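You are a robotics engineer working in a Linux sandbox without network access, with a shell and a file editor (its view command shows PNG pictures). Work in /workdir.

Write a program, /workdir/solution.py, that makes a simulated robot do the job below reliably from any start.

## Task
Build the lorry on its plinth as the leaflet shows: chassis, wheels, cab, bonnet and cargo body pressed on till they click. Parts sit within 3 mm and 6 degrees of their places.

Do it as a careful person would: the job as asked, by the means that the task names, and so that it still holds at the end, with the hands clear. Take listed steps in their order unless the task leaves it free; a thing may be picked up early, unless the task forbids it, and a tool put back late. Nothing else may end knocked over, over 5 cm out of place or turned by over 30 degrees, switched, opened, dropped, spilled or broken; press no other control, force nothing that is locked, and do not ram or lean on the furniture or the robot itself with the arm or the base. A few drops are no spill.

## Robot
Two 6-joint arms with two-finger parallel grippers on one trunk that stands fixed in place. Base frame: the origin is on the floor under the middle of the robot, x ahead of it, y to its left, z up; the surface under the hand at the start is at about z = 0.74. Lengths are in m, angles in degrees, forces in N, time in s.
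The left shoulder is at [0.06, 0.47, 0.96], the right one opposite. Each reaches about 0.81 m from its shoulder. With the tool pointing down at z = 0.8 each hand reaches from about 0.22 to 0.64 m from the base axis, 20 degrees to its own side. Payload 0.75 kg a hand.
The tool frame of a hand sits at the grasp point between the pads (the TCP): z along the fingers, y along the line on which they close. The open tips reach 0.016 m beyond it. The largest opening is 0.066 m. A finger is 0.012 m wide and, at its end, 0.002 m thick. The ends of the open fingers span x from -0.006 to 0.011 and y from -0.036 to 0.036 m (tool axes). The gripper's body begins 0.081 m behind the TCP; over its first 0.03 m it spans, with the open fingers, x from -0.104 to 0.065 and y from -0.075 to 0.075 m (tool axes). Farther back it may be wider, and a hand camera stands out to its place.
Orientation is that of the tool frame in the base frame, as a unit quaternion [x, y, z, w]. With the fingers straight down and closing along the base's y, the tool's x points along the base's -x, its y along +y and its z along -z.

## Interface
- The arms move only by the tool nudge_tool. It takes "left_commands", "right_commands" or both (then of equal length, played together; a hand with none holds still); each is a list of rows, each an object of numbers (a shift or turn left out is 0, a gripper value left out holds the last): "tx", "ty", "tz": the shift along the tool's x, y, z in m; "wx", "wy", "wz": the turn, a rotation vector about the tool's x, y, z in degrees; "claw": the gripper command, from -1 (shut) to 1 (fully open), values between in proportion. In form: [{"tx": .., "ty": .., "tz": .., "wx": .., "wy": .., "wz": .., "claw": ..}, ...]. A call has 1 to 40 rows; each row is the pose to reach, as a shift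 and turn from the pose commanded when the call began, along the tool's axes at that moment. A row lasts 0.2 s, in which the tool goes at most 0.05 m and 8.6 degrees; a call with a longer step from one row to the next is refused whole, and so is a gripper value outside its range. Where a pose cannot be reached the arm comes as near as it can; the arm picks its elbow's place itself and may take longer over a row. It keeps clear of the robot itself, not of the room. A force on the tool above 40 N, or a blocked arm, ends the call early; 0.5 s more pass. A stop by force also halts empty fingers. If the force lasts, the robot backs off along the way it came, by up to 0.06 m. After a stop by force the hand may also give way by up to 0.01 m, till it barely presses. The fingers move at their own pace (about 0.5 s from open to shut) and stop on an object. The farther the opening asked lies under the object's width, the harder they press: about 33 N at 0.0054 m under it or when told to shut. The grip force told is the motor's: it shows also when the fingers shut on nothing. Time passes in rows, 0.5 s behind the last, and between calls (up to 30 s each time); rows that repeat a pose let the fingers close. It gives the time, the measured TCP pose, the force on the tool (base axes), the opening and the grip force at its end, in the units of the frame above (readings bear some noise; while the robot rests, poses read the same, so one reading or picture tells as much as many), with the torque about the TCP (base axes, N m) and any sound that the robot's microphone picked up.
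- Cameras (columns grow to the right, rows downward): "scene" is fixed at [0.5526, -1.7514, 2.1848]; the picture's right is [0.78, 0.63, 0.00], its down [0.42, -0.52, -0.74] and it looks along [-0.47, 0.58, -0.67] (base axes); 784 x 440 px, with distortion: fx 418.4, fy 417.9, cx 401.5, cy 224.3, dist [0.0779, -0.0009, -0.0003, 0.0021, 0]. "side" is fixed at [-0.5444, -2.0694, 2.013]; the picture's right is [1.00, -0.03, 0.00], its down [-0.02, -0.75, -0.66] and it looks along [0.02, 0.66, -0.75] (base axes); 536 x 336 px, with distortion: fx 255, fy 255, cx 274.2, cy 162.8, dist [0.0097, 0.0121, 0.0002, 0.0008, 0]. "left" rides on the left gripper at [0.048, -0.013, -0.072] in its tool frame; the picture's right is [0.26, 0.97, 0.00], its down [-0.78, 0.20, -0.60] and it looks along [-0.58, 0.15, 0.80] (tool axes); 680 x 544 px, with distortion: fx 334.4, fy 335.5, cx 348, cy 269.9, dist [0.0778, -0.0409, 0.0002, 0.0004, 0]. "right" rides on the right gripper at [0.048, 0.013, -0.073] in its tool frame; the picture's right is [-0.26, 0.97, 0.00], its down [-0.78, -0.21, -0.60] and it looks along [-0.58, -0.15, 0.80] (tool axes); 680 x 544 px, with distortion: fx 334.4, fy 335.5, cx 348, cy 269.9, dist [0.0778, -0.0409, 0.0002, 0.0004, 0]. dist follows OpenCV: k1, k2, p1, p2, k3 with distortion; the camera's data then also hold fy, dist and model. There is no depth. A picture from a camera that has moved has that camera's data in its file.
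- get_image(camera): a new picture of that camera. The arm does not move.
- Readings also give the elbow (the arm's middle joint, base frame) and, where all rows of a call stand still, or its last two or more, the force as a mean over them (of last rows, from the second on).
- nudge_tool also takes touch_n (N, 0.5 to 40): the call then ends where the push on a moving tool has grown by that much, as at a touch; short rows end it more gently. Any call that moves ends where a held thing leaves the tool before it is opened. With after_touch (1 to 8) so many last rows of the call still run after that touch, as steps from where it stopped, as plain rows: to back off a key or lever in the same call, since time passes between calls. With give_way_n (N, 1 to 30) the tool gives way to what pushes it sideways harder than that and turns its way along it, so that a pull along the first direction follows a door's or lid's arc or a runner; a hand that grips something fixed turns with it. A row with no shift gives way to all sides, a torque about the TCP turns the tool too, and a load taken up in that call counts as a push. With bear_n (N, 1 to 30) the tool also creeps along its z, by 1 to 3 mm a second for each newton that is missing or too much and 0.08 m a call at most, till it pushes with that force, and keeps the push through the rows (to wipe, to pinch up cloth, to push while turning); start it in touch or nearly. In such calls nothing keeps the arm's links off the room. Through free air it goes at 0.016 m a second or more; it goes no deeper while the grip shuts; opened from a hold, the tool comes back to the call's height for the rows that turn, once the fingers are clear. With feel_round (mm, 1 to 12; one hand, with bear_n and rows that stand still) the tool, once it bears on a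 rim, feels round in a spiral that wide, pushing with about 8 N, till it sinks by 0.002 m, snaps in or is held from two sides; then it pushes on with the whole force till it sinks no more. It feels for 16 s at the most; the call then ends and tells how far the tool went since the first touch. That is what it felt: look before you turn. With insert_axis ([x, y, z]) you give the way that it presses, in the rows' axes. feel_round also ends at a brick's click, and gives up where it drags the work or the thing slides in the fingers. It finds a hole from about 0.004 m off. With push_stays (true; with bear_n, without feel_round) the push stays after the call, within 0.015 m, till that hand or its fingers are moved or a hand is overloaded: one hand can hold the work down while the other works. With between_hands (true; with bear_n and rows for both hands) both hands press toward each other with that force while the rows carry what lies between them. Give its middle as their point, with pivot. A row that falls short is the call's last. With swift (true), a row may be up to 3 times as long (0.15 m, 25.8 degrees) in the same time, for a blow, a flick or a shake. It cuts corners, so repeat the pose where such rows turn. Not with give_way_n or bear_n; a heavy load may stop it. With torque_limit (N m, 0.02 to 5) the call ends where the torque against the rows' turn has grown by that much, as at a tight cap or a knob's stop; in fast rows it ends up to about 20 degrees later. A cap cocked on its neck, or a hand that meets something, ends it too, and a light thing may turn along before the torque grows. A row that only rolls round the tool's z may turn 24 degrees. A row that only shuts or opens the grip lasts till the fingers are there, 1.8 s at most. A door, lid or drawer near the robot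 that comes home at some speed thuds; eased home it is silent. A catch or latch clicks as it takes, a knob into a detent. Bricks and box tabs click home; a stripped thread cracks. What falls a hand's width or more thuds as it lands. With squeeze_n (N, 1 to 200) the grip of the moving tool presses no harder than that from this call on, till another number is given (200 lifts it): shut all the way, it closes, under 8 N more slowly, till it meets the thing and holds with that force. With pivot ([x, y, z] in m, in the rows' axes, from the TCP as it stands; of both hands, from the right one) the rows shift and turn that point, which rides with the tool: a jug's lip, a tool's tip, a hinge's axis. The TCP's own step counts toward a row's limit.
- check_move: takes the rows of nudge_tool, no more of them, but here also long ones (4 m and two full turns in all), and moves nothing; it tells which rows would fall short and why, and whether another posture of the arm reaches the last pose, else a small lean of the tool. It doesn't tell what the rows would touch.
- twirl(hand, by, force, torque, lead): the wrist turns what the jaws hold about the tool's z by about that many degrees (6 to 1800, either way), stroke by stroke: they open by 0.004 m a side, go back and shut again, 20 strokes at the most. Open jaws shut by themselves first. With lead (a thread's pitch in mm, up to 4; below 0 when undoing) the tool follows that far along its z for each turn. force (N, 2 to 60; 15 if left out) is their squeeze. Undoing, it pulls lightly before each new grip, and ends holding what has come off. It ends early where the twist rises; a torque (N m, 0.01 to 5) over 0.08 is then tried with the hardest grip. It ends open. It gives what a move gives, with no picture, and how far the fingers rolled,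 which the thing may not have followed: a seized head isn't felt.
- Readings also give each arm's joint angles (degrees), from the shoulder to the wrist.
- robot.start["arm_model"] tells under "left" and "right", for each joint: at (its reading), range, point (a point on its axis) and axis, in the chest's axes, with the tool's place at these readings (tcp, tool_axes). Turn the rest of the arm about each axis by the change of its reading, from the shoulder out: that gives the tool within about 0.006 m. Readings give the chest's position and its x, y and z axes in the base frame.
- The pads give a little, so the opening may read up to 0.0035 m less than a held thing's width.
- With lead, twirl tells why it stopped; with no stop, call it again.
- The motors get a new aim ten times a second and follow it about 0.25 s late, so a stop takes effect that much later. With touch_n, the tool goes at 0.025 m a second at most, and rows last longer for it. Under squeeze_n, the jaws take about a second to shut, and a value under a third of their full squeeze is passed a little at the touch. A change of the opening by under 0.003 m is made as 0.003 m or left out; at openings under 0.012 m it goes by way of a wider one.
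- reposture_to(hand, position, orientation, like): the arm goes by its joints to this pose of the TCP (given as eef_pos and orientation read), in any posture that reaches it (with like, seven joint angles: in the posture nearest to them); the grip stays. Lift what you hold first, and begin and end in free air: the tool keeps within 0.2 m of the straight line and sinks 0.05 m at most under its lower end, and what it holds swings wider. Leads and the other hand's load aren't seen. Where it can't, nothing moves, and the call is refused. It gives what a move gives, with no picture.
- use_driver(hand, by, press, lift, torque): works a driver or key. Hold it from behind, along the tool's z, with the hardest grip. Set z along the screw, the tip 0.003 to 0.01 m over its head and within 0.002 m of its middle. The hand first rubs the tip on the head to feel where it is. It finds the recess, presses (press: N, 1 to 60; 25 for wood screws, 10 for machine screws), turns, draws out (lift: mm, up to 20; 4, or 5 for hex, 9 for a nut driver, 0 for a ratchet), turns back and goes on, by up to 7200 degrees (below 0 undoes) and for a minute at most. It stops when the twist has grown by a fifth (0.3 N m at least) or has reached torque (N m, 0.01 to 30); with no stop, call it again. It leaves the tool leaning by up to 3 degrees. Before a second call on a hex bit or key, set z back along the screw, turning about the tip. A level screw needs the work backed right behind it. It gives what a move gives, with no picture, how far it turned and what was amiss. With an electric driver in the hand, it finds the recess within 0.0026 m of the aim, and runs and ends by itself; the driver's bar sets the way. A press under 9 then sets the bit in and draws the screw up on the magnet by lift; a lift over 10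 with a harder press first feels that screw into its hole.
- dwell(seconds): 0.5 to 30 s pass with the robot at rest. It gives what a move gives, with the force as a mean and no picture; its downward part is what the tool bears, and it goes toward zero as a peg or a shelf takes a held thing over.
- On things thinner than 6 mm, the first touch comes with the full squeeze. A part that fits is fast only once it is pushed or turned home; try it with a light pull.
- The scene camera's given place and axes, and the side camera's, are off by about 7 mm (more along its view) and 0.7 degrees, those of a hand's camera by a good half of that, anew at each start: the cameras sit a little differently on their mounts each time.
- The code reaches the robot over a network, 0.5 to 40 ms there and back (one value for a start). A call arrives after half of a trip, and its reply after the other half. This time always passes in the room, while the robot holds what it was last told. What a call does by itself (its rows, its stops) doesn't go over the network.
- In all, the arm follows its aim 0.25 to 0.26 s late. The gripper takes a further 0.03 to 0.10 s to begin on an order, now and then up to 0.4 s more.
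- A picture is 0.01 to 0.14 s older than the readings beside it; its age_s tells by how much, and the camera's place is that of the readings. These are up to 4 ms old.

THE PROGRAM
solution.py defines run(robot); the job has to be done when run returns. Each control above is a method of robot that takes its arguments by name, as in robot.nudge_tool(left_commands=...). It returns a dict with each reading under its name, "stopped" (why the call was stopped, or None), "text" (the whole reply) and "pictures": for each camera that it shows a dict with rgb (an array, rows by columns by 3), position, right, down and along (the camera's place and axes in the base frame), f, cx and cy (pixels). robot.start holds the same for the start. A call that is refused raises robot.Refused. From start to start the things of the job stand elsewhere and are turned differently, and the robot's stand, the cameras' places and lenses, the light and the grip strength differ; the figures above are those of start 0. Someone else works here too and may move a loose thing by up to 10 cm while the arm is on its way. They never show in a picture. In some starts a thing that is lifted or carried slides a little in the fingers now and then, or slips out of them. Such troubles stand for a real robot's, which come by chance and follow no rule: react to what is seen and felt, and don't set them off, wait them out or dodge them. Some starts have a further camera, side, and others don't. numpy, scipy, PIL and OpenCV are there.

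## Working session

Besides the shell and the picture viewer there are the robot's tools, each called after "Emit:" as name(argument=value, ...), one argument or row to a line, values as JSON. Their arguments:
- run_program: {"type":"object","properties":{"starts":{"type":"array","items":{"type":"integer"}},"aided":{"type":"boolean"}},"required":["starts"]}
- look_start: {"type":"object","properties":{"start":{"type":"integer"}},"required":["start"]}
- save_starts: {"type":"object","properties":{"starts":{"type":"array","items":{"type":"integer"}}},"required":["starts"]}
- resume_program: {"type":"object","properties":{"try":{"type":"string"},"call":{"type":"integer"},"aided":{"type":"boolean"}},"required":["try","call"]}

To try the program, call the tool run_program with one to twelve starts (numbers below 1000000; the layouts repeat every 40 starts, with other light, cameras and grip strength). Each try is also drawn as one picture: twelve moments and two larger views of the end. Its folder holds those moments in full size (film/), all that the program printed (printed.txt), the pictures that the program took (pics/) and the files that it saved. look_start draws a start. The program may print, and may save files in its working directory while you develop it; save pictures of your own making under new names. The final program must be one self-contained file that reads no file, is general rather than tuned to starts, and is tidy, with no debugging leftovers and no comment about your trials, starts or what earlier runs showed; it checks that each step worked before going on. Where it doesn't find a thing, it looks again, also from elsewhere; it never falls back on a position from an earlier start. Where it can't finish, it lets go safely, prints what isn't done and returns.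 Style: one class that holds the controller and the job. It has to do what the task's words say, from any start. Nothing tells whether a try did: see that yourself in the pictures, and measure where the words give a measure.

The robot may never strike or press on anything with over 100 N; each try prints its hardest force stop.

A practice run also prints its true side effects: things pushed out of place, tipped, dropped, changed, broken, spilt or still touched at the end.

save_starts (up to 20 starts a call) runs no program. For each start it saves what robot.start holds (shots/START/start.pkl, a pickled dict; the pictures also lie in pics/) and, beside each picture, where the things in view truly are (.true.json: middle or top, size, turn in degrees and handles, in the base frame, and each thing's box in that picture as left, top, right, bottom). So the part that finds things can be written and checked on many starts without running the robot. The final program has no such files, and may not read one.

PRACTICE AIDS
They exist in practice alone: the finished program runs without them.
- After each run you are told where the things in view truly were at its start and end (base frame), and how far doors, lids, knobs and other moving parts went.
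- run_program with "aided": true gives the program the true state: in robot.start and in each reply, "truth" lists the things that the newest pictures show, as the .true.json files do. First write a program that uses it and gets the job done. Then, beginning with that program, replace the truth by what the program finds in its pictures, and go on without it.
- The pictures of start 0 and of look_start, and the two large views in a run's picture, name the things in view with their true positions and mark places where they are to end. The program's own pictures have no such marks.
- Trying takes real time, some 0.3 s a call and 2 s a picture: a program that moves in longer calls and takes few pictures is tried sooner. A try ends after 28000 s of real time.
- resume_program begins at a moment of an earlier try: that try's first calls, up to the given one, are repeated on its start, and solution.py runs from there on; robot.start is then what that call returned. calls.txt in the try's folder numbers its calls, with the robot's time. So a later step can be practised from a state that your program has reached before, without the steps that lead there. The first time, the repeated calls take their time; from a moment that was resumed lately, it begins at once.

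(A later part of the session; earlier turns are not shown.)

Emit:
run_program(
  starts=[41,42,44,47,52,54,59,69],
  aided=true,
)

```text
start 41: the program ran to its end; ended at 2923 s after 1995 calls; force stops 0; side effects: none; picture: runs/030_start41/film.png
truly, at the start (base frame, m): slate plinth middle [0.463, 0.061, 0.768], turned -91.0 degrees; lorry engine middle [0.338, 0.317, 0.765], turned -90.0 degrees; lorry radiator middle [0.353, 0.383, 0.77], turned -137.0 degrees; lorry seat middle [0.51, 0.492, 0.77], turned 170.0 degrees; lorry seat middle [0.503, 0.368, 0.77], turned 77.0 degrees; steering column middle [0.52, 0.417, 0.767], turned 155.0 degrees; lorry windscreen middle [0.573, -0.262, 0.767], turned -91.0 degrees; cab roof middle [0.553, -0.14, 0.756], turned -91.0 degrees; lorry fuel tank middle [0.593, 0.442, 0.763], turned -168.0 degrees; oil drum middle [0.465, -0.118, 0.769], turned -91.0 degrees; oil drum middle [0.482, -0.3, 0.769], turned 74.0 degrees; tailgate middle [0.531, -0.261, 0.761], turned -91.0 degrees; lorry chassis middle [0.458, 0.217, 0.764], turned -90.0 degrees; lorry cab middle [0.578, 0.335, 0.787], turned -90.0 degrees; lorry bonnet middle [0.427, 0.351, 0.773], turned -90.0 degrees; cargo body middle [0.347, -0.139, 0.772], turned -91.0 degrees
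truly, at the end (base frame, m): slate plinth middle [0.385, 0.079, 0.768], turned -90.0 degrees; lorry radiator middle [0.253, 0.079, 0.82], turned 90.0 degrees; cab roof middle [0.354, 0.08, 0.879], turned -90.0 degrees; lorry fuel tank middle [0.396, 0.079, 0.814], turned -90.0 degrees; oil drum middle [0.465, -0.118, 0.769], turned -91.0 degrees; oil drum middle [0.482, -0.3, 0.769], turned 74.0 degrees; tailgate middle [0.531, -0.261, 0.761], turned -91.0 degrees; lorry chassis middle [0.383, 0.079, 0.79], turned -90.0 degrees; lorry cab middle [0.354, 0.079, 0.839], turned -90.0 degrees; lorry bonnet middle [0.288, 0.079, 0.817], turned -90.0 degrees; cargo body middle [0.347, -0.139, 0.772], turned -91.0 degrees; lorry wheel middle [0.47, 0.12, 0.781], turned 180.0 degrees; lorry wheel middle [0.285, 0.038, 0.781], turned 180.0 degrees; lorry wheel middle [0.47, 0.038, 0.781], turned 0.0 degrees; lorry wheel middle [0.323, -0.272, 0.757], turned -27.0 degrees; body parts board middle [0.434, -0.242, 0.753], turned -91.0 degrees
Setback: the fingers cannot get at the chassis
Setback: the cab is not where it was
Setback: no way to press
Setback: no way to press
Setback: the fingers cannot get at the windscreen
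Setback: the roof has caught on something
Setback: the roof has caught on something
Setback: the roof has caught on something
Setback: the roof has caught on something
Setback: the roof has caught on something
Setback: the fingers cannot get at the tank
tion.py", line 2409, in attempt
    self.setback(setback)  # dev
    ~~~~~~~~~~~~^^^^^^^^^
  File "solution.py", line 2499, in setback
    if s.setbacks >= LIMIT: raise SystemError('too many setbacks')
                            ^^^^^^^^^^^^^^^^^^^^^^^^^^^^^^^^^^^^^^
SystemError: too many setbacks

start 42: the program ran to its end; ended at 2953 s after 2064 calls; force stops 0; side effects: none; picture: runs/030_start42/film.png
truly, at the start (base frame, m): slate plinth middle [0.404, 0.054, 0.768], turned -92.0 degrees; lorry engine middle [0.288, 0.317, 0.765], turned -90.0 degrees; lorry radiator middle [0.372, 0.517, 0.746], turned 175.0 degrees; lorry seat middle [0.458, 0.457, 0.77], turned -90.0 degrees; lorry seat middle [0.458, 0.395, 0.77], turned -90.0 degrees; steering column middle [0.458, 0.323, 0.767], turned -90.0 degrees; lorry windscreen middle [0.544, -0.243, 0.767], turned -86.0 degrees; cab roof middle [0.514, -0.122, 0.756], turned -86.0 degrees; lorry fuel tank middle [0.532, 0.443, 0.763], turned -90.0 degrees; oil drum middle [0.407, -0.075, 0.769], turned -87.0 degrees; oil drum middle [0.281, -0.28, 0.769], turned -18.0 degrees; tailgate middle [0.502, -0.245, 0.761], turned -86.0 degrees; lorry chassis middle [0.408, 0.217, 0.764], turned -90.0 degrees; lorry cab middle [0.528, 0.335, 0.787], turned -90.0 degrees; lorry bonnet middle [0.377, 0.351, 0.773], turned -90.0 degrees; cargo body middle [0.298, -0.13, 0.772], turned -5.0 degrees
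truly, at the end (base frame, m): slate plinth middle [0.379, 0.076, 0.768], turned -92.0 degrees; lorry radiator middle [0.247, 0.08, 0.82], turned -92.0 degrees; lorry seat middle [0.361, 0.098, 0.83], turned -93.0 degrees; lorry seat middle [0.36, 0.056, 0.83], turned -91.0 degrees; steering column middle [0.336, 0.046, 0.828], turned 73.0 degrees; lorry windscreen middle [0.323, 0.078, 0.852], turned -92.0 degrees; cab roof middle [0.516, -0.122, 0.756], turned -87.0 degrees; lorry fuel tank middle [0.532, 0.443, 0.763], turned -90.0 degrees; oil drum middle [0.407, -0.075, 0.769], turned -87.0 degrees; oil drum middle [0.281, -0.28, 0.769], turned -18.0 degrees; tailgate middle [0.502, -0.245, 0.761], turned -86.0 degrees; lorry chassis middle [0.377, 0.076, 0.79], turned -92.0 degrees; lorry cab middle [0.348, 0.077, 0.839], turned -92.0 degrees; lorry bonnet middle [0.282, 0.079, 0.817], turned -92.0 degrees; cargo body middle [0.298, -0.13, 0.772], turned -5.0 degrees; lorry wheel middle [0.28, 0.12, 0.781], turned -2.0 degrees
Setback: the fingers cannot get at the chassis
Setback: the engine is not where it was
Setback: the fingers cannot get at the seat
Setback: the fingers cannot get at the seat
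Setback: the fingers cannot get at the seat
Setback: the seat sits badly in the fingers
Setback: the seat sits badly in the fingers
Setback: the seat sits badly in the fingers
Setback: no way to press
Setback: no way to press
Setback: the fingers cannot get at the windscreen
tion.py", line 2409, in attempt
    self.setback(setback)  # dev
    ~~~~~~~~~~~~^^^^^^^^^
  File "solution.py", line 2499, in setback
    if s.setbacks >= LIMIT: raise SystemError('too many setbacks')
                            ^^^^^^^^^^^^^^^^^^^^^^^^^^^^^^^^^^^^^^
SystemError: too many setbacks

start 44: the program ran to its end; ended at 3449 s after 2639 calls; force stops 0; side effects: lorry bed is still touched; picture: runs/030_start44/film.png
truly, at the start (base frame, m): slate plinth middle [0.458, 0.047, 0.768], turned -98.0 degrees; lorry engine middle [0.513, 0.461, 0.765], turned -3.0 degrees; lorry radiator middle [0.346, 0.367, 0.77], turned 134.0 degrees; lorry seat middle [0.502, 0.3, 0.77], turned -36.0 degrees; lorry seat middle [0.357, 0.29, 0.77], turned -175.0 degrees; steering column middle [0.427, 0.499, 0.759], turned 154.0 degrees; lorry windscreen middle [0.6, -0.253, 0.767], turned -90.0 degrees; cab roof middle [0.578, -0.131, 0.756], turned -90.0 degrees; lorry fuel tank middle [0.582, 0.443, 0.763], turned -90.0 degrees; oil drum middle [0.513, -0.088, 0.769], turned -134.0 degrees; oil drum middle [0.476, -0.273, 0.769], turned -74.0 degrees; tailgate middle [0.558, -0.253, 0.761], turned -90.0 degrees; lorry chassis middle [0.458, 0.217, 0.764], turned -90.0 degrees; lorry cab middle [0.578, 0.335, 0.787], turned -90.0 degrees; lorry bonnet middle [0.427, 0.351, 0.773], turned -90.0 degrees; cargo body middle [0.372, -0.133, 0.772], turned -90.0 degrees
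truly, at the end (base frame, m): slate plinth middle [0.39, 0.071, 0.768], turned -94.0 degrees; lorry radiator middle [0.258, 0.081, 0.82], turned 86.0 degrees; lorry windscreen middle [0.334, 0.075, 0.851], turned 86.0 degrees; cab roof middle [0.359, 0.073, 0.878], turned -94.0 degrees; lorry fuel tank middle [0.401, 0.07, 0.814], turned 86.0 degrees; oil drum middle [0.513, -0.088, 0.769], turned -134.0 degrees; oil drum middle [0.475, -0.273, 0.769], turned -74.0 degrees; tailgate middle [0.557, -0.253, 0.761], turned -90.0 degrees; lorry chassis middle [0.388, 0.071, 0.79], turned -94.0 degrees; lorry cab middle [0.359, 0.073, 0.838], turned -94.0 degrees; lorry bonnet middle [0.293, 0.078, 0.817], turned -94.0 degrees; cargo body middle [0.474, 0.064, 0.829], turned -95.0 degrees; lorry wheel middle [0.293, 0.119, 0.781], turned 174.0 degrees; lorry wheel middle [0.478, 0.106, 0.781], turned 176.0 degrees; lorry wheel middle [0.287, 0.038, 0.781], turned 176.0 degrees; lorry wheel middle [0.471, 0.024, 0.781], turned -4.0 degrees
Setback: the seat has caught on something
Setback: the fingers cannot get at the windscreen
Setback: the windscreen has caught on something
Setback: the fingers cannot get at the roof
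Setback: the roof has caught on something
Setback: the roof has caught on something
Setback: the roof has caught on something
Setback: the roof has caught on something
Setback: the tank has caught on something
Setback: the tank has caught on something
Setback: the cargo has caught on something
tion.py", line 2409, in attempt
    self.setback(setback)  # dev
    ~~~~~~~~~~~~^^^^^^^^^
  File "solution.py", line 2499, in setback
    if s.setbacks >= LIMIT: raise SystemError('too many setbacks')
                            ^^^^^^^^^^^^^^^^^^^^^^^^^^^^^^^^^^^^^^
SystemError: too many setbacks

start 47: the program ran to its end; ended at 3195 s after 2432 calls; force stops 0; side effects: none; picture: runs/030_start47/film.png
truly, at the start (base frame, m): slate plinth middle [0.415, 0.087, 0.768], turned -90.0 degrees; lorry engine middle [0.273, 0.362, 0.765], turned -15.0 degrees; lorry radiator middle [0.326, 0.531, 0.77], turned 1.0 degrees; lorry seat middle [0.493, 0.522, 0.77], turned 11.0 degrees; lorry seat middle [0.458, 0.445, 0.77], turned -90.0 degrees; steering column middle [0.458, 0.373, 0.767], turned -90.0 degrees; lorry windscreen middle [0.55, -0.203, 0.767], turned -90.0 degrees; cab roof middle [0.528, -0.081, 0.756], turned -90.0 degrees; lorry fuel tank middle [0.532, 0.493, 0.763], turned -90.0 degrees; oil drum middle [0.441, -0.023, 0.769], turned -73.0 degrees; oil drum middle [0.523, -0.33, 0.769], turned 170.0 degrees; tailgate middle [0.508, -0.203, 0.761], turned -90.0 degrees; lorry chassis middle [0.408, 0.267, 0.764], turned -90.0 degrees; lorry cab middle [0.528, 0.385, 0.787], turned -90.0 degrees; lorry bonnet middle [0.377, 0.401, 0.773], turned -90.0 degrees; cargo body middle [0.322, -0.083, 0.772], turned -90.0 degrees
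truly, at the end (base frame, m): slate plinth middle [0.41, 0.088, 0.768], turned -90.0 degrees; lorry engine middle [0.313, 0.088, 0.815], turned -90.0 degrees; lorry radiator middle [0.277, 0.087, 0.82], turned -89.0 degrees; lorry seat middle [0.39, 0.109, 0.829], turned -89.0 degrees; lorry windscreen middle [0.353, 0.088, 0.851], turned -89.0 degrees; cab roof middle [0.378, 0.088, 0.878], turned -89.0 degrees; lorry fuel tank middle [0.42, 0.089, 0.813], turned 90.0 degrees; oil drum middle [0.459, 0.111, 0.835], turned -72.0 degrees; oil drum middle [0.459, 0.067, 0.835], turned 31.0 degrees; tailgate middle [0.549, 0.089, 0.827], turned -90.0 degrees; lorry chassis middle [0.408, 0.088, 0.79], turned -90.0 degrees; lorry cab middle [0.379, 0.088, 0.838], turned -89.0 degrees; lorry bonnet middle [0.313, 0.088, 0.817], turned -89.0 degrees; cargo body middle [0.495, 0.089, 0.822], turned -90.0 degrees; lorry wheel middle [0.309, 0.129, 0.781], turned 1.0 degrees; lorry wheel middle [0.494, 0.13, 0.781], turned -180.0 degrees
Setback: the engine is not where it was
Setback: the seat has caught on something
Setback: the fingers cannot get at the tank
Setback: the drum has caught on something
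Setback: the tailgate has caught on something
Setback: the fingers cannot get at the tailgate
The lorry is built.

start 52: the program ran to its end; ended at 2317 s after 811 calls; force stops 0; side effects: none; picture: runs/030_start52/film.png
truly, at the start (base frame, m): slate plinth middle [0.408, 0.1, 0.768], turned -88.0 degrees; lorry engine middle [0.288, 0.367, 0.765], turned -90.0 degrees; lorry radiator middle [0.261, 0.45, 0.77], turned 59.0 degrees; lorry seat middle [0.509, 0.568, 0.753], turned -85.0 degrees; lorry seat middle [0.456, 0.431, 0.77], turned -173.0 degrees; steering column middle [0.309, 0.431, 0.767], turned 143.0 degrees; lorry windscreen middle [0.55, -0.203, 0.767], turned -90.0 degrees; cab roof middle [0.528, -0.081, 0.756], turned -90.0 degrees; lorry fuel tank middle [0.568, 0.475, 0.763], turned 122.0 degrees; oil drum middle [0.48, 0.015, 0.76], turned -6.0 degrees; oil drum middle [0.429, -0.183, 0.769], turned -7.0 degrees; lorry chassis middle [0.408, 0.267, 0.764], turned -90.0 degrees; lorry cab middle [0.528, 0.385, 0.787], turned -90.0 degrees; lorry bonnet middle [0.377, 0.401, 0.773], turned -90.0 degrees; cargo body middle [0.393, -0.067, 0.772], turned -93.0 degrees; lorry wheel middle [0.292, 0.503, 0.774], turned 150.0 degrees
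truly, at the end (base frame, m): slate plinth middle [0.565, 0.243, 0.776], turned -67.0 degrees; lorry engine middle [0.288, 0.366, 0.765], turned -90.0 degrees; lorry radiator middle [0.261, 0.449, 0.77], turned 60.0 degrees; lorry seat middle [0.453, 0.43, 0.77], turned -163.0 degrees; steering column middle [0.309, 0.43, 0.767], turned 143.0 degrees; lorry windscreen middle [0.55, -0.203, 0.767], turned -90.0 degrees; cab roof middle [0.528, -0.081, 0.756], turned -90.0 degrees; lorry fuel tank middle [0.568, 0.474, 0.763], turned 122.0 degrees; oil drum middle [0.48, 0.016, 0.754], turned 3.0 degrees; oil drum middle [0.429, -0.183, 0.769], turned -7.0 degrees; tailgate middle [0.508, -0.203, 0.761], turned -90.0 degrees; lorry chassis middle [0.563, 0.242, 0.798], turned -67.0 degrees; lorry cab middle [0.465, 0.511, 0.787], turned -6.0 degrees; lorry bonnet middle [0.377, 0.4, 0.773], turned -90.0 degrees; cargo body middle [0.393, -0.067, 0.772], turned -93.0 degrees; lorry wheel middle [0.455, 0.246, 0.788], turned 84.0 degrees
Setback: no clear way
Setback: the wheel is nowhere to be seen
Setback: the wheel is nowhere to be seen
Setback: the wheel is nowhere to be seen
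Setback: the wheel is nowhere to be seen
Setback: the wheel is nowhere to be seen
Setback: the wheel is nowhere to be seen
Setback: the wheel is nowhere to be seen
Not done: step 2 (wheel), step 3 (wheel), step 4 (wheel), step 5 (wheel), step 6 (radiator), step 7 (engine), step 8 (cab), step 9 (bonnet), step 10 (steering), step 11 (seat), step 12 (seat), step 13 (windscreen), step 14 (roof), step 15 (tank), step 16 (cargo), step 17 (drum), step 18 (drum), step 19 (wheel), step 20 (tailgate)

start 54: the program ran to its end; ended at 3278 s after 2223 calls; force stops 0; side effects: lorry bed is still touched; picture: runs/030_start54/film.png
truly, at the start (base frame, m): slate plinth middle [0.459, 0.043, 0.768], turned -91.0 degrees; lorry engine middle [0.338, 0.317, 0.765], turned -90.0 degrees; lorry radiator middle [0.369, 0.489, 0.77], turned -11.0 degrees; lorry seat middle [0.433, 0.525, 0.753], turned -101.0 degrees; lorry seat middle [0.362, 0.388, 0.77], turned 85.0 degrees; steering column middle [0.5, 0.293, 0.767], turned -133.0 degrees; lorry windscreen middle [0.6, -0.253, 0.767], turned -90.0 degrees; cab roof middle [0.578, -0.131, 0.756], turned -90.0 degrees; lorry fuel tank middle [0.594, 0.455, 0.763], turned 23.0 degrees; oil drum middle [0.498, -0.045, 0.76], turned 136.0 degrees; oil drum middle [0.468, -0.282, 0.769], turned 77.0 degrees; tailgate middle [0.558, -0.253, 0.761], turned -90.0 degrees; lorry chassis middle [0.458, 0.217, 0.764], turned -90.0 degrees; lorry cab middle [0.578, 0.335, 0.787], turned -90.0 degrees; lorry bonnet middle [0.427, 0.351, 0.773], turned -90.0 degrees; cargo body middle [0.372, -0.133, 0.772], turned -90.0 degrees
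truly, at the end (base frame, m): slate plinth middle [0.38, 0.079, 0.768], turned -89.0 degrees; lorry radiator middle [0.249, 0.076, 0.82], turned -89.0 degrees; steering column middle [0.338, 0.057, 0.827], turned -178.0 degrees; lorry windscreen middle [0.324, 0.078, 0.851], turned -89.0 degrees; cab roof middle [0.349, 0.078, 0.878], turned -89.0 degrees; oil drum middle [0.473, -0.046, 0.754], turned 35.0 degrees; oil drum middle [0.468, -0.282, 0.769], turned 78.0 degrees; tailgate middle [0.558, -0.253, 0.761], turned -90.0 degrees; lorry chassis middle [0.378, 0.079, 0.79], turned -89.0 degrees; lorry cab middle [0.349, 0.078, 0.838], turned -89.0 degrees; lorry bonnet middle [0.284, 0.077, 0.817], turned -89.0 degrees; cargo body middle [0.466, 0.08, 0.827], turned -89.0 degrees; lorry wheel middle [0.28, 0.118, 0.781], turned 1.0 degrees; lorry wheel middle [0.465, 0.121, 0.781], turned -179.0 degrees; lorry wheel middle [0.281, 0.036, 0.781], turned -179.0 degrees; lorry wheel middle [0.466, 0.039, 0.781], turned 1.0 degrees
Setback: the seat has caught on something
Setback: the fingers cannot get at the windscreen
Setback: the tank sits badly in the fingers
Setback: the tank has caught on something
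Setback: the tank has caught on something
Setback: the tank has caught on something
Setback: the cargo has caught on something
Setback: the cargo has caught on something
Setback: the cargo has caught on something
Setback: the cargo has caught on something
Setback: the cargo has caught on something
tion.py", line 2409, in attempt
    self.setback(setback)  # dev
    ~~~~~~~~~~~~^^^^^^^^^
  File "solution.py", line 2499, in setback
    if s.setbacks >= LIMIT: raise SystemError('too many setbacks')
                            ^^^^^^^^^^^^^^^^^^^^^^^^^^^^^^^^^^^^^^
SystemError: too many setbacks

start 59: the program ran to its end; ended at 3118 s after 2195 calls; force stops 0; side effects: none; picture: runs/030_start59/film.png
truly, at the start (base frame, m): slate plinth middle [0.465, 0.1, 0.768], turned -91.0 degrees; lorry engine middle [0.316, 0.356, 0.765], turned -155.0 degrees; lorry radiator middle [0.377, 0.567, 0.75], turned 109.0 degrees; lorry seat middle [0.358, 0.432, 0.77], turned 107.0 degrees; lorry seat middle [0.492, 0.521, 0.77], turned 170.0 degrees; steering column middle [0.501, 0.366, 0.767], turned -170.0 degrees; lorry windscreen middle [0.6, -0.203, 0.767], turned -90.0 degrees; cab roof middle [0.578, -0.081, 0.756], turned -90.0 degrees; lorry fuel tank middle [0.582, 0.493, 0.763], turned -90.0 degrees; oil drum middle [0.52, -0.059, 0.769], turned 90.0 degrees; oil drum middle [0.51, -0.237, 0.769], turned 96.0 degrees; tailgate middle [0.558, -0.203, 0.761], turned -90.0 degrees; lorry chassis middle [0.458, 0.267, 0.764], turned -90.0 degrees; lorry cab middle [0.578, 0.385, 0.787], turned -90.0 degrees; lorry bonnet middle [0.427, 0.401, 0.773], turned -90.0 degrees; cargo body middle [0.365, -0.059, 0.772], turned -68.0 degrees
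truly, at the end (base frame, m): slate plinth middle [0.38, 0.101, 0.768], turned -90.0 degrees; lorry radiator middle [0.248, 0.1, 0.82], turned -90.0 degrees; steering column middle [0.337, 0.079, 0.827], turned 131.0 degrees; cab roof middle [0.349, 0.101, 0.878], turned -90.0 degrees; lorry fuel tank middle [0.391, 0.101, 0.813], turned 90.0 degrees; oil drum middle [0.52, -0.059, 0.769], turned 90.0 degrees; oil drum middle [0.43, 0.123, 0.835], turned -62.0 degrees; tailgate middle [0.557, -0.203, 0.761], turned -90.0 degrees; lorry chassis middle [0.378, 0.101, 0.79], turned -90.0 degrees; lorry cab middle [0.349, 0.101, 0.838], turned -89.0 degrees; lorry bonnet middle [0.283, 0.1, 0.817], turned -89.0 degrees; cargo body middle [0.465, 0.101, 0.822], turned -90.0 degrees; lorry wheel middle [0.28, 0.059, 0.781], turned -180.0 degrees; lorry wheel middle [0.465, 0.06, 0.781], turned 0.0 degrees; lorry wheel middle [0.365, -0.228, 0.757], turned 30.0 degrees; body parts board middle [0.46, -0.185, 0.753], turned -90.0 degrees
Setback: the fingers cannot get at the wheel
Setback: the wheel has caught on something
Setback: the seat does not go down
Setback: the fingers cannot get at the roof
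Setback: the fingers cannot get at the roof
Setback: the fingers cannot get at the roof
Setback: the fingers cannot get at the roof
Setback: the fingers cannot get at the roof
Setback: the tank has caught on something
Setback: the drum has caught on something
Setback: the fingers cannot get at the drum
tion.py", line 2409, in attempt
    self.setback(setback)  # dev
    ~~~~~~~~~~~~^^^^^^^^^
  File "solution.py", line 2499, in setback
    if s.setbacks >= LIMIT: raise SystemError('too many setbacks')
                            ^^^^^^^^^^^^^^^^^^^^^^^^^^^^^^^^^^^^^^
SystemError: too many setbacks

start 69: the program ran to its end; ended at 3405 s after 2441 calls; force stops 0; side effects: none; picture: runs/030_start69/film.png
truly, at the start (base frame, m): slate plinth middle [0.507, 0.042, 0.768], turned -89.0 degrees; lorry engine middle [0.401, 0.306, 0.765], turned -76.0 degrees; lorry radiator middle [0.376, 0.361, 0.77], turned -87.0 degrees; lorry seat middle [0.58, 0.462, 0.77], turned -111.0 degrees; lorry seat middle [0.551, 0.377, 0.77], turned -87.0 degrees; steering column middle [0.514, 0.498, 0.759], turned 145.0 degrees; lorry windscreen middle [0.65, -0.253, 0.767], turned -90.0 degrees; cab roof middle [0.625, -0.15, 0.756], turned -166.0 degrees; lorry fuel tank middle [0.655, 0.413, 0.763], turned -125.0 degrees; oil drum middle [0.557, -0.074, 0.769], turned -108.0 degrees; oil drum middle [0.7, -0.379, 0.754], turned -102.0 degrees; tailgate middle [0.608, -0.253, 0.761], turned -90.0 degrees; lorry chassis middle [0.509, 0.197, 0.764], turned -87.0 degrees; lorry cab middle [0.624, 0.32, 0.787], turned -87.0 degrees; lorry bonnet middle [0.473, 0.329, 0.773], turned -87.0 degrees; cargo body middle [0.369, -0.133, 0.772], turned 93.0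 degrees
truly, at the end (base frame, m): slate plinth middle [0.513, 0.047, 0.768], turned -89.0 degrees; lorry engine middle [0.417, 0.046, 0.815], turned -89.0 degrees; lorry radiator middle [0.382, 0.045, 0.82], turned 91.0 degrees; lorry seat middle [0.494, 0.068, 0.829], turned -89.0 degrees; lorry seat middle [0.494, 0.026, 0.829], turned -89.0 degrees; lorry windscreen middle [0.456, 0.047, 0.851], turned -89.0 degrees; cab roof middle [0.482, 0.047, 0.878], turned -89.0 degrees; lorry fuel tank middle [0.524, 0.048, 0.813], turned 91.0 degrees; oil drum middle [0.563, 0.07, 0.835], turned -79.0 degrees; oil drum middle [0.563, 0.027, 0.835], turned 171.0 degrees; tailgate middle [0.652, 0.05, 0.827], turned -89.0 degrees; lorry chassis middle [0.511, 0.047, 0.79], turned -89.0 degrees; lorry cab middle [0.482, 0.047, 0.838], turned -89.0 degrees; lorry bonnet middle [0.416, 0.046, 0.817], turned -89.0 degrees; cargo body middle [0.598, 0.049, 0.822], turned -89.0 degrees; lorry wheel middle [0.412, 0.087, 0.781], turned 1.0 degrees
Setback: the steering has caught on something
Setback: the fingers cannot get at the roof
Setback: the fingers cannot get at the wheel
Setback: the wheel has caught on something
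Setback: the tailgate has caught on something
The lorry is built.
```

```bash
cd /workdir; grep -n -B14 "SETBACK.*cannot get at the chassis" runs/030_start41/log.txt | cut -c1-190; grep -n -B12 "SETBACK.*roof has caught" runs/030_start41/log.txt | head -28| cut -c1-190; grep -n -B10 "SETBACK.*cargo has caught" runs/030_start54/log.txt | head -12| cut -c1-190
```

```text
31-   97 survey: judge drum found True sure False at [ 485.4 -298.9  771.4] up [ 0.  0. 10.] | 1379(c1109 s0.69 n621) 1249(c1014 s0.66 n589) 317(c761 s0.25 n532) 271(c761 s0.22 n477) 
32-   97 survey: judge drum found True sure True at [ 468.  -118.1  770.6] up [ 0. -0. 10.] | 1259(c1013 s0.67 n600) 284(c684 s0.25 n542) 281(c674 s0.25 n580) 273(c684 s0.24 n529) 
33-   97 survey: judge tank found True sure True at [590.  444.6 765.7] up [-0.  0. 10.] | 1168(c1051 s0.51 n798) 744(c754 s0.47 n689) 533(c564 s0.42 n812) 533(c716 s0.38 n594) 
34-   97 survey: judge engine found True sure True at [336.6 317.4 766.5] up [ 0.  0. 10.] | 1027(c834 s0.58 n609) 216(c223 s0.39 n598) 21(c0 s0.43 n165) 9(c45 s0.26 n304) 
35-   97 survey: judge radiator found True sure True at [350.9 383.4 772.2] up [ 0. -0. 10.] | 805(c612 s0.67 n483) 683(c533 s0.65 n426) 668(c525 s0.64 n416) -5(c0 s0.24 n85) 
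36-   97 survey: judge seat found True sure True at [507.1 494.2 770.9] up [-0.  0. 10.] | 665(c530 s0.55 n483) 518(c457 s0.47 n672) 157(c221 s0.33 n605) 147(c211 s0.33 n529) 
37-   97 survey: judge seat found True sure True at [500.9 369.5 771.9] up [-0. -0. 10.] | 519(c457 s0.47 n673) 95(c168 s0.30 n673) 15(c122 s0.23 n537) 8(c-2 s0.38 n97) 
38-   97 survey: judge steering found True sure True at [517.9 419.1 767.8] up [ 0.  0. 10.] | 467(c273 s0.58 n652) 2(c2 s0.36 n1) 1(c2 s0.29 n20) -3(c-4 s0.29 n342) 
39-   97 0 chassis: plan left 0.6 regrasp False hands 0 [-2.   0.  30.4] [  0.  172.5   0. ]
40-  #43 nudge_ l n2 [0. 0. 0.] F[ 0.2 -0.5  0. ] w66.0 g0 
41-  #44 nudge_ l n16 [-119.4 -261.1  213.2] F[-2.8  1.6 -0.7] w66.0 g0 
42-  look [13] tool [-0.6 -0.8  0.7] plinth [ 0.2 -0.3 -0. ] left:0.85/118 plin:0.51/109 chas:0.68/575 cab:0.64/487 bonn:0.70/370 seat:0.45/49
43-  #47 nudge_ l n5 [ 1.5 -0.5 24.6] F[-0.1  0.7 -1.3] w66.0 g0 
44-  #48 nudge_ l n3 [ 0.   0.2 -0.1] F[-2.3  0.1 -0.6] w66.0 g0 
45:  136 0 chassis: SETBACK RuntimeError('the fingers cannot get at the chassis') 
866-  #1457 nudge_ r n20 [ 237.2 -207.   -43.2] F[-2.5 -4.6 -1.7] w57.1 g33 
867-  look [245] tool [ 0.7  0.1 -0.6] plinth [ 0.5 -0.3  0. ] hand [ 0.1  0.1  0.   0.4 -0.2  0. ] righ:0.63/93 plin:0.56/955 whee:0.35/79 roof:0.68/326 carg:0.61/506 drum:0.59/74 whee:0.67
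868-  #1460 nudge_ l n2 [0. 0. 0.] F[-0.1  0.6 -0.4] w65.8 g0 
869-  #1461 nudge_ l n16 [ -94.6 -299.9  140.7] F[-3.3  0.7  0.7] w65.8 g0 
870-  look [246, 247] tool [ 0.2 -0.3  0.3] plinth [-0.4  0.2  0.1] hand [-0.  -0.   0.1  0.  -0.1  0. ] left:0.80/61 righ:0.58/458 plin:0.55/3405 stee:0.25/80 roof:0.68/602 carg:0.58/761 dr
871-  #1465 nudge_ r n4 [-3.8  1.5 10.5] F[1.4 1.8 0.1] w57.1 g33 
872-  #1466 nudge_ r n3 [ 0.3  0.1 -0.6] F[2.3 5.1 0.9] w57.1 g33 
873-  #1467 nudge_ r n3 [-0.1 -0.1 -0.1] F[ 1.8  2.9 -0.9] w57.1 g33 
874-  #1468 nudge_ r n3 [ 0.1 -0.  -0.2] F[4.5 6.6 1.5] w57.1 g33 
875-  look [248, 249] tool [-0.   0.1 -0.1] plinth [ 0. -0.  0.] hand [-0.   0.   0.   0.1 -0.   0.1] left:0.82/60 righ:0.57/458 plin:0.57/3188 roof:0.68/582 carg:0.58/773 drum:0.54/112 drum
876- 2080 13 roof: before [-1.2 -1.3  6.4] [-0.3  0.4 -0. ]
877-        truth: est-true rel. plinth [-0.1 -0.5 -0.3] tilt 0 (plinth [0.5 0.7 0.5])
878: 2080 13 roof: SETBACK RuntimeError('the roof has caught on something') 
--
912-  #1529 nudge_ r n5 [  8.3   0.3 -29.7] F[ 0.4 -0.2 -1. ] w57.1 g33 
913-  #1530 nudge_ r n35 [337.6 556.8 -22.6] F[-3.  -4.4 -1. ] w57.1 g33 
914-  look [258] tool [ 0.6 -0.  -0.4] plinth [0.1 0.5 0.1] hand [-0.2  0.  -0.3  0.1 -0.1  0.1] righ:0.75/41 plin:0.54/871 whee:0.44/232 roof:0.64/439 carg:0.59/495 drum:0.70/47 whee:0.71/1
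915-  #1533 nudge_ l n2 [0. 0. 0.] F[-0.5  1.3  0.5] w65.8 g0 
916-  #1534 nudge_ l n16 [ -94.3 -300.2  140.6] F[ 2.6 -1.4 -1.2] w65.8 g0 
917-  look [259, 260] tool [ 0.2 -0.4  0.4] plinth [-0.3  0.2  0.1] hand [ 0.1  0.   0.2  0.2 -0.4  0. ] left:0.81/76 righ:0.58/404 plin:0.55/3367 stee:0.22/75 roof:0.65/703 carg:0.57/751 dr
918-  #1538 nudge_ r n4 [-3.2  1.5 11.2] F[-4.2 -6.8 -1.5] w57.1 g33 
919-  #1539 nudge_ r n3 [-0.4  0.4  0.7] F[ 0.6  0.5 -0.1] w57.1 g34 
920-  #1540 nudge_ r n3 [-0.   0.3 -0.2] F[3.  5.5 0.3] w57.1 g33 
921-  look [261, 262] tool [-0.2  0.1  0.1] plinth [ 0.1 -0.  -0. ] hand [-0.   0.   0.   0.1  0.   0. ] left:0.83/77 righ:0.57/454 plin:0.56/3138 roof:0.67/690 carg:0.58/745 drum:0.58/104 d
922- 2197 13 roof: before [-2.2  0.4  6.6] [-0.1  0.3 -0. ]
923-        truth: est-true rel. plinth [-0.1 -0.8 -0.2] tilt 0 (plinth [0.5 0.8 0.5])
924: 2197 13 roof: SETBACK RuntimeError('the roof has caught on something') 
--
1075-  #1892 nudge_ r n22 [  96.4 -220.   -20.4] F[-2.1 -3.4 -2.2] w2.8 g33 
1076-  look [345] tool [ 0.9 -0.   0.9] plinth [-0.  -0.5  0.1] hand [ 0.1 -0.1  0.1 -0.3  0.2  0.1] righ:0.61/74 plin:0.59/322 carg:0.49/359 drum:0.58/180
1077-  #1895 nudge_ l n2 [0. 0. 0.] F[-0.5  0.8  0.6] w65.8 g0 
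1078-  #1896 nudge_ l n15 [-185.  -286.6  160.8] F[ 3.1 -1.  -0.2] w65.8 g0 
1079-  look [346, 347] tool [-0.1  0.1  0.1] plinth [-0.  -0.3  0.1] hand [ 0.4 -0.1  0.1 -0.1 -0.7 -0. ] left:0.79/144 righ:0.54/223 plin:0.49/1115 whee:0.44/381 carg:0.49/970 drum:0.63/41 
1080-  #1900 nudge_ r n3 [-3.9  0.3  8.8] F[ 0.7  2.1 -1.1] w2.8 g33 
1081-  #1901 nudge_ r n3 [ 0.2 -0.1 -0.1] F[-2.5 -3.1 -2. ] w2.8 g33 
1082-  look [348, 349] tool [0.5 0.1 0.1] plinth [ 0.   0.1 -0.1] hand [-0.   0.   0.   0.1  0.   0. ] left:0.79/144 righ:0.55/241 plin:0.51/1013 whee:0.43/340 carg:0.49/1022 drum:0.61/55 dr
1083- 2716 15 cargo: before [ 0.2 -0.1  5.6] [-0.4  0.2  0.2]
1084-        truth: est-true rel. plinth [-0.5  0.4 -1. ] tilt 0 (plinth [-0.   1.2  0.5])
1085: 2716 15 cargo: SETBACK RuntimeError('the cargo has caught on something') 
--
```

```bash
cd /workdir && grep -n -v "judge" runs/030_start52/log.txt | sed -n 20,130p | cut -c1-210
```

```text
40:  #43 nudge_ l n2 [0. 0. 0.] F[-0.1  0.2 -0.7] w66.0 g0 
41:  #44 nudge_ l n13 [ -77.7 -201.3  212.3] F[-2.7  2.3 -0.9] w66.0 g0 
42:  look [13] tool [-1.1 -0.3  1.4] plinth [ 0.1 -0.3 -0. ] left:0.82/134 plin:0.46/130 chas:0.59/596 cab:0.59/411 bonn:0.57/546 seat:0.54/65
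43:  #47 nudge_ l n4 [ 0.  -0.5 23.5] F[-1.6  0.3  0.8] w66.0 g0 
44:  #48 nudge_ l n3 [-0.2 -0.2  0. ] F[-1.1  0.1  0.3] w66.0 g0 
45:  look [14] tool [-0.5 -0.3  0.2] plinth [-0.  -0.1  0. ] left:0.81/133 plin:0.50/122 chas:0.57/658 cab:0.62/310 bonn:0.51/313
46:  #51 nudge_ l n4 [-0.5 -0.5 19.9] F[-0.6 -0.2 -0.1] w66.0 g0 
47:  look [15] tool [-0.3 -0.1 -0.2] plinth [ 0. -0.  0.] left:0.82/128 plin:0.40/61 chas:0.56/693 cab:0.65/237 bonn:0.51/193
48:  #54 nudge_ l n2 [0. 0. 0.] F[-0.6  0.  -0.4] w39.3 g33 
49:  #55 nudge_ l n5 [  0.8   0.5 -29.5] F[-0.8 -0.3 -3.4] w39.3 g33 
50:  #56 nudge_ l n13 [  18.1 -163.8  -28. ] F[ 0.3 -0.1 -1.9] w39.3 g33 
51:  look [16] tool [-0.5  0.1 -2.1] plinth [0.2 0.1 0.2] hand [-0.   0.1  0.6 -0.3 -0.3  0.1] left:0.80/192 righ:0.37/133 plin:0.80/155 chas:0.57/687 carg:0.46/131
52:  #59 nudge_ r n2 [0. 0. 0.] F[0.1 0.5 0.6] w66.0 g0 
53:  #60 nudge_ r n19 [-124.8  430.7  162.4] F[-4.3 -2.3 -0.9] w66.0 g0 
54:  look [17, 18] tool [ 1.4 -0.2  0.2] plinth [-0.4 -0.  -0.1] hand [-0.2  0.1  0.1  0.3  0.1  0.1] left:0.81/220 righ:0.54/211 plin:0.66/721 chas:0.57/1191 cab:0.62/45 roof:0.79/90 carg:0.56/386 drum:0.66/11
55:  #64 nudge_ l n3 [-0.9 -0.6 12.3] F[-0.1  0.2 -1.5] w39.3 g32 
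56:  #65 nudge_ l n3 [-0.2 -0.2 -0.3] F[ 1.4 -1.1 -0.6] w39.3 g33 
57:  look [19, 20] tool [ 0.2 -0.   0.1] plinth [-0.2 -0.  -0. ] hand [ 0.   0.   0.1  0.1 -0.   0. ] left:0.77/214 righ:0.58/196 plin:0.70/564 chas:0.54/1204 cab:0.63/66 roof:0.80/88 carg:0.59/287 drum:0.71/12
58:  157 0 chassis: before [ 0.5  0.4 12.2] [-0.  -0.1 -0.1]
59:        truth: est-true rel. plinth [-0.2 -0.6 -0.2] tilt 0 (plinth [ 6.7 -0.8  0.5])
60:  creep e7 n16 (left/aside/press) 9.0/1.0/0 8.2/0.6/0 7.1/0.9/0 6.6/0.7/0 6.1/0.8/0 6.0/0.8/0 5.1/0.6/0 4.1/0.8/0 3.8/0.9/0 3.0/0.8/0 1.7/0.7/0 0.0/0.8/0 -0.4/0.6/1 -0.5/0.6/2 -0.5/0.5/3 -0.6/0.4/4
61:  look [21, 22] tool [0.2 0.2 0. ] plinth [ 0.1  0.  -0. ] hand [-0.4  0.   0.1  0.   0.  -0. ] left:0.66/232 righ:0.62/154 plin:0.71/550 chas:0.55/1207 cab:0.69/83 roof:0.79/87 carg:0.58/251 drum:0.69/125
62:  172 0 chassis: crept [-0.1 -0.2  1.2] [-0.7 -0.3 -0. ]
63:        truth: est-true rel. plinth [ 0.1 -0.  -0.2] tilt 1 (plinth [ 6.8 -0.8  0.4])
64:  #89 nudge_ l n3 [3.2 2.9 7.7] F[ 3.  -3.3 13.8] w39.3 g33 
65:  #90 nudge_ l n3 [-0.4 -1.1  1.5] F[-0.2  0.5 13.9] w39.3 g33 
66:  #91 nudge_ l n3 [1.1 2.3 4.4] F[ 1.1 -2.1 17. ] w39.3 g33 
67:  #92 nudge_ l n3 [2.4 0.5 5. ] F[ 1.5 -3.3 15.8] w39.4 g33 heard: snap
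68:  #93 nudge_ l n3 [ -7.   -6.6 -24.8] F[-1.6  0.  -6.5] w39.3 g33 
69:  look [23, 24] tool [ 0.2  0.1 -0.1] plinth [-0.1  0.   0. ] hand [-0.1 -0.1 -0.3 -0.5  0.2  0. ] left:0.67/244 righ:0.64/145 plin:0.71/546 chas:0.53/1206 cab:0.71/83 roof:0.79/86 carg:0.59/251 drum:0.70/12
70:  #97 nudge_ l n2 [0. 0. 0.] F[ 0.7 -0.5 -0.1] w52.3 g0 
71:  #98 nudge_ l n6 [ -0.4   0.  -48.2] F[ 0.5 -0.8 -1.1] w52.3 g0 
72:  look [25, 26] tool [-0.1  0.1 -0.6] plinth [-0. -0. -0.] left:0.70/336 righ:0.58/195 plin:0.63/1757 chas:0.56/1190 cab:0.71/83 roof:0.79/86 carg:0.57/453 drum:0.69/125
73:  184 0 chassis: result [0.2 0.  0.3] score 0.56 click True 
74:        truth: est-true rel. plinth [ 0.1  0.1 -0.4] tilt 0 (plinth [ 6.7 -0.8  0.5])
75:  184 1 wheel: plan left 0.9 regrasp False hands 0 [-12.4  -0.   -2. ] [135.3   0.  118.7]
76:  #102 nudge_ r n19 [ 340.   -80.7 -324.3] F[ 1.3 -0.6 -0.2] w66.0 g0 
77:  #103 nudge_ l n2 [0. 0. 0.] F[-0.7  0.6 -0.2] w66.0 g0 
78:  #104 nudge_ l n24 [ 62.6 414.   25.9] F[ 1.6  0.2 -0.4] w66.0 g0 
79:  look [27] tool [0.4 0.3 0. ] plinth [ 0.1 -0.  -0. ] left:0.70/738 righ:0.46/155 plin:0.60/674 whee:0.53/408 whee:0.52/383 radi:0.63/224 engi:0.52/162 bonn:0.56/410 stee:0.51/203 carg:0.49/138
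80:  #107 nudge_ l n5 [-1.   0.3 24.4] F[-0.7  0.5 -0.1] w66.0 g0 
81:  look [28] tool [-0.   0.5 -0. ] plinth [ 0.1  0.  -0. ] left:0.73/759 righ:0.48/105 plin:0.60/649 whee:0.49/450 whee:0.49/338 radi:0.60/245 engi:0.52/158 bonn:0.52/400 stee:0.52/219 carg:0.36/109
82:  #110 nudge_ l n4 [ 0.   0.6 19.8] F[-1.2 -1.  -0.7] w66.0 g0 
83:  look [29] tool [0.4 0.3 0.1] plinth [ 0.1 -0.  -0. ] left:0.74/742 righ:0.45/62 plin:0.61/440 whee:0.44/509 whee:0.52/259 radi:0.58/258 engi:0.51/167 bonn:0.49/408 stee:0.48/215 carg:0.35/67
84:  #113 nudge_ l n2 [0. 0. 0.] F[-0.3  0.  -0.5] w50.4 g33 
85:  #114 nudge_ l n5 [ -4.2  -1.3 -30.6] F[ 0.1  0.5 -0.3] w50.4 g33 
86:  #115 nudge_ l n20 [-329.4  -13.9   57.1] F[-1.   0.6 -1.3] w50.4 g33 
87:  look [30] tool [ 0.7 -0.3 -0.5] plinth [ 0.3 -0.8 -0. ] hand [ 0.3  0.  -0.1  0.   0.7  0.2] left:0.80/93 righ:0.65/177 plin:0.49/784 whee:0.48/584 whee:0.50/147 whee:0.51/56 carg:0.56/462
88:  #118 nudge_ r n2 [0. 0. 0.] F[1.1 0.3 1.4] w66.0 g0 
89:  #119 nudge_ r n23 [ 75.6 493.1 119.6] F[-0.1  0.1  0. ] w66.0 g0 
90:  look [31, 32] tool [ 0.1 -0.4  0.2] plinth [-0.3  0.2 -0. ] hand [-0.3  0.   0.5 -0.1  0.2 -0. ] left:0.74/281 righ:0.58/193 plin:0.51/1650 whee:0.49/810 whee:0.52/142 whee:0.50/56 engi:0.49/43 cab:0.63/45
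91:  #123 nudge_ l n4 [-10.8   3.   10.1] F[-0.4  0.3 -0.3] w50.4 g33 
92:  #124 nudge_ l n3 [ 0.  -0.1 -0.1] F[ 1.  -0.6 -1.1] w50.4 g33 
93:  #125 nudge_ l n3 [-0.  -0.1 -0.2] F[ 0.9 -0.6  0.6] w50.4 g33 
94:  #126 nudge_ l n3 [-0.  -0.  -0.2] F[-0.3  0.3 -1. ] w50.4 g32 
95:  look [33, 34] tool [ 0.3 -0.4 -0. ] plinth [ 0.  0. -0.] hand [-0.   0.   0.  -0.1  0.1 -0. ] left:0.69/206 righ:0.64/162 plin:0.50/1663 whee:0.47/745 whee:0.57/148 whee:0.49/41 engi:0.48/43 bonn:0.37/41 s
96:  232 1 wheel: before [ 1.1  0.3 16.1] [-0.1 -0.2  0. ]
97:        truth: est-true rel. plinth [ 0.1  1.  -0.4] tilt 90 (plinth [ 7.  -1.4  0.4])
98:  creep e10 n21 (left/aside/press) 13.7/0.9/0 13.9/0.9/1 13.7/0.8/2 11.9/0.5/0 11.6/0.4/1 10.3/0.3/0 9.8/0.2/0 8.7/0.1/0 8.4/0.1/1 6.5/0.3/0 5.6/0.4/0 4.9/0.4/0 2.7/0.2/0 1.5/0.3/0 0.5/0.2/0 -0.2/0.6/1 -0.3/
99:  look [35, 36] tool [-0.2 -0.1  0. ] plinth [ 0.  -0.1 -0. ] hand [-0.6 -0.   0.3 -0.1  1.1 -0.1] left:0.70/151 righ:0.56/249 plin:0.49/1570 whee:0.45/702 whee:0.54/157 engi:0.46/44 bonn:0.41/86 stee:0.29/4
100:  250 1 wheel: crept [ 0.9 -0.3  1.1] [-0.2 -1.7  0.1]
101:        truth: est-true rel. plinth [ 0.   1.  -0.5] tilt 89 (plinth [ 7.  -1.6  0.5])
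102:  #155 nudge_ r n2 [0. 0. 0.] F[-0.3 -1.7 -0.4] w0.0 g26 
103:  #156 nudge_ r n24 [ 267.6 -260.  -352.5] F[ 0.4 -0.2 -0.8] w0.0 g26 
104:  269 1 wheel: SETBACK RuntimeError('no clear way') 
105:    at attempt><lambda>>fit>insert>press_home>poke>touch>travel>fail
106:  #158 nudge_ l n10 [ -1.   -6.9 -44.4] F[  3.6  -3.4 -11.5] w50.4 g33 
107:  #159 nudge_ l n17 [ 305.6  -17.8 -218.9] F[  4.5  -9.  -13.1] w50.4 g33 
108:  #160 nudge_ l n18 [-122.  -229.2  233.2] F[-0.9  4.1  3.4] w52.1 g33 
109:  282 1 wheel: search wheel from 0.13 [4.7 0.2 5.2] [  4.  -30.2   2.7]
110:  282 1 wheel: search plinth from 0.06 [0. 0. 0.] [0. 0. 0.]
111:  look [37] tool [-0.4  0.7  0.2] plinth [-0.1  0.2  0. ] hand [-0.6  0.1  7.7  3.3 31.   3.4] left:0.25/114 righ:0.50/164 plin:0.07/638 chas:0.07/475 whee:0.18/707 whee:0.40/127 whee:0.41/110 wind:0.48/80 
112:  #163 nudge_ l n17 [ 2.3 -0.7  4.6] F[-6.8  8.1  9.3] w51.7 g33 
113:  #164 nudge_ l n3 [ 0.1 -0.   0.9] F[-4.9  7.3 11.2] w51.7 g33 
114:  creep e0 n17 (left/aside/press) 10.0/5.5/0 9.9/5.4/-4 10.3/5.4/-4 10.4/5.4/-5 10.4/5.4/-5 10.4/5.3/-5 10.4/5.2/-5 10.4/5.2/-5 10.4/5.2/-5 10.4/5.2/-5 10.4/5.1/-5 10.4/5.1/-5 10.4/5.1/-5 10.4/5.0/-5 10.3/4
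115:  #183 nudge_ l n2 [0. 0. 0.] F[ 1.1 -0.1 -0.2] w63.7 g0 
116:  #184 nudge_ l n6 [ -2.1   0.8 -47.2] F[1.8 0.5 0.1] w63.7 g0 
117:  308 1 wheel: search wheel from 0.08 [-0.7 -7.7  0.5] [-3.5  5.1  3.3]
118:  look [38] tool [ 0.  -0.4  0.1] plinth [0. 0. 0.] left:0.24/184 righ:0.31/87 plin:0.04/833 chas:0.05/406 whee:0.10/598 whee:0.31/79 whee:0.29/70 wind:0.29/49 carg:0.24/178 whee:0.16/50
119:  #187 nudge_ l n21 [  42.8 -158.9 -260.6] F[ 0.4 -0.1  1.4] w63.7 g0 
120:  #188 nudge_ l n2 [0. 0. 0.] F[ 0.5 -0.8  0.8] w63.7 g0 
121:  #189 nudge_ l n12 [ -90.5 -231.8   68.7] F[-1.1  0.4 -0.4] w63.7 g0 
122:  look [39] tool [ 1.   0.3 -1.8] plinth [-0.1 -0.1 -0. ] left:0.30/141 righ:0.60/74 plin:0.06/764 chas:0.03/463 cab:0.06/724 bonn:0.54/46 seat:0.44/159 roof:0.54/60 tank:0.66/171
123:  #192 nudge_ l n36 [64.6 84.4 59.2] F[0.2 0.4 0.5] w63.7 g0 
124:  look [40] tool [ 0.6 -0.  -0.6] plinth [0.1 0.  0. ] left:0.44/227 righ:0.60/366 plin:0.08/711 chas:0.06/497 engi:0.59/189 cab:0.06/643 bonn:0.67/500 stee:0.46/194 wind:0.42/47 roof:0.55/138 carg:0.54/329
125:  #195 nudge_ l n40 [ 62.1  78.6 128.6] F[-5.9  3.8 -0.6] w63.7 g0 
126:  #196 nudge_ l n21 [-47.3 -15.5 -47.8] F[-3.8  3.4 -0.7] w63.7 g0 
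127:  look [41] tool [-0.5  0.4  0.2] plinth [ 0. -0.  0.] left:0.34/475 plin:0.04/869 chas:0.03/576 whee:0.27/184 cab:0.04/200 bonn:0.41/372 stee:0.41/55 seat:0.49/130
129:  #199 nudge_ l n2 [0. 0. 0.] F[-0.9  2.3 -0.2] w63.7 g0 
130:  #200 nudge_ l n23 [ -9.8 -43.3  83.6] F[ 0.  -0.1 -1.2] w63.7 g0 
131:  look [42] tool [-0.2 -0.3 -0.8] plinth [ 0. -0.  0.] left:0.15/151 righ:0.65/50 plin:0.08/585 chas:0.04/262 cab:0.05/812
132:  #203 nudge_ l n39 [44.5 21.5 31. ] F[ 1.6 -0.3  0.2] w63.7 g0 
133:  look [43] tool [-0.2 -0.3 -0.4] plinth [-0.  0.  0.] left:0.43/226 righ:0.59/311 plin:0.08/730 chas:0.05/382 engi:0.59/42 cab:0.04/317 bonn:0.59/186 wind:0.54/111 roof:0.55/159 carg:0.53/355 drum:0.59/66 
134:  #206 nudge_ l n40 [ 8.8 83.  33.4] F[-3.   2.4 -1. ] w63.7 g0 
135:  #207 nudge_ l n25 [-18.   26.6   2.7] F[-2.6  1.7 -0.8] w63.7 g0 
136:  look [44] tool [ 0.7 -0.4  0.6] plinth [-0. -0.  0.] left:0.34/543 plin:0.03/779 chas:0.03/578 whee:0.33/239 cab:0.04/76 bonn:0.42/483 stee:0.36/74 seat:0.42/102
138:  #210 nudge_ l n2 [0. 0. 0.] F[-0.8  0.6 -0.4] w63.7 g0 
139:  #211 nudge_ l n24 [  13.2 -270.6  -22.3] F[0.5 0.1 0.5] w63.7 g0 
140:  look [45] tool [-0.1  0.1  0.2] plinth [-0. -0. -0.] left:0.55/336 plin:0.09/361 chas:0.03/185 whee:0.56/153 engi:0.61/123 cab:0.05/402 bonn:0.65/451 stee:0.53/95 seat:0.23/89 seat:0.45/118
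141:  #214 nudge_ l n36 [ 43.6 139.4  56.5] F[-0.6 -0.3  0.5] w63.7 g0 
142:  look [46] tool [ 0.9 -0.3 -0.6] plinth [ 0.2 -0.  -0. ] left:0.49/406 righ:0.57/217 plin:0.09/440 chas:0.06/274 whee:0.47/156 whee:0.44/90 whee:0.44/91 radi:0.68/100 engi:0.55/120 cab:0.04/414 bonn:0.63/4
143:  #217 nudge_ l n40 [ 48.  134.  115.7] F[-4.3  1.5 -1.2] w63.7 g0 
144:  #218 nudge_ l n18 [-85.7 -71.  -65.4] F[-0.4  0.  -0.7] w63.7 g0 
145:  look [47] tool [0.1 0.3 0.5] plinth [-0.  0.  0.] left:0.51/461 plin:0.07/591 chas:0.05/373 whee:0.61/150 engi:0.56/119 cab:0.06/524 bonn:0.54/433 stee:0.48/102 seat:0.50/101
147:  #221 nudge_ l n2 [0. 0. 0.] F[-0.8  1.1 -1.2] w63.7 g0 
148:  #222 nudge_ l n27 [ 45.3  24.3 -39.9] F[0.9 0.1 1.1] w63.7 g0 
149:  look [48] tool [-0.  -0.5 -0.8] plinth [ 0. -0. -0.] left:0.22/139 righ:0.45/116 plin:0.06/539 chas:0.04/349 cab:0.06/543 seat:0.15/71 seat:0.53/49 tank:0.61/157 carg:0.63/222 drum:0.39/123
150:  #225 nudge_ l n30 [35.7 43.9 38.7] F[ 0.2 -1.1 -0.1] w63.7 g0 
151:  look [49] tool [ 0.7  0.4 -0.6] plinth [0. 0. 0.] left:0.39/153 righ:0.60/428 plin:0.07/570 chas:0.03/327 whee:0.48/132 whee:0.50/131 engi:0.56/137 cab:0.03/452 bonn:0.62/468 seat:0.44/130 wind:0.56/63 ro
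152:  #228 nudge_ l n40 [71.   8.6 26.5] F[-5.2  3.3 -3.3] w63.7 g0 
153:  #229 nudge_ l n23 [-33.5  -5.9  14.7] F[ 1.2 -1.9  1.1] w63.7 g0 
```

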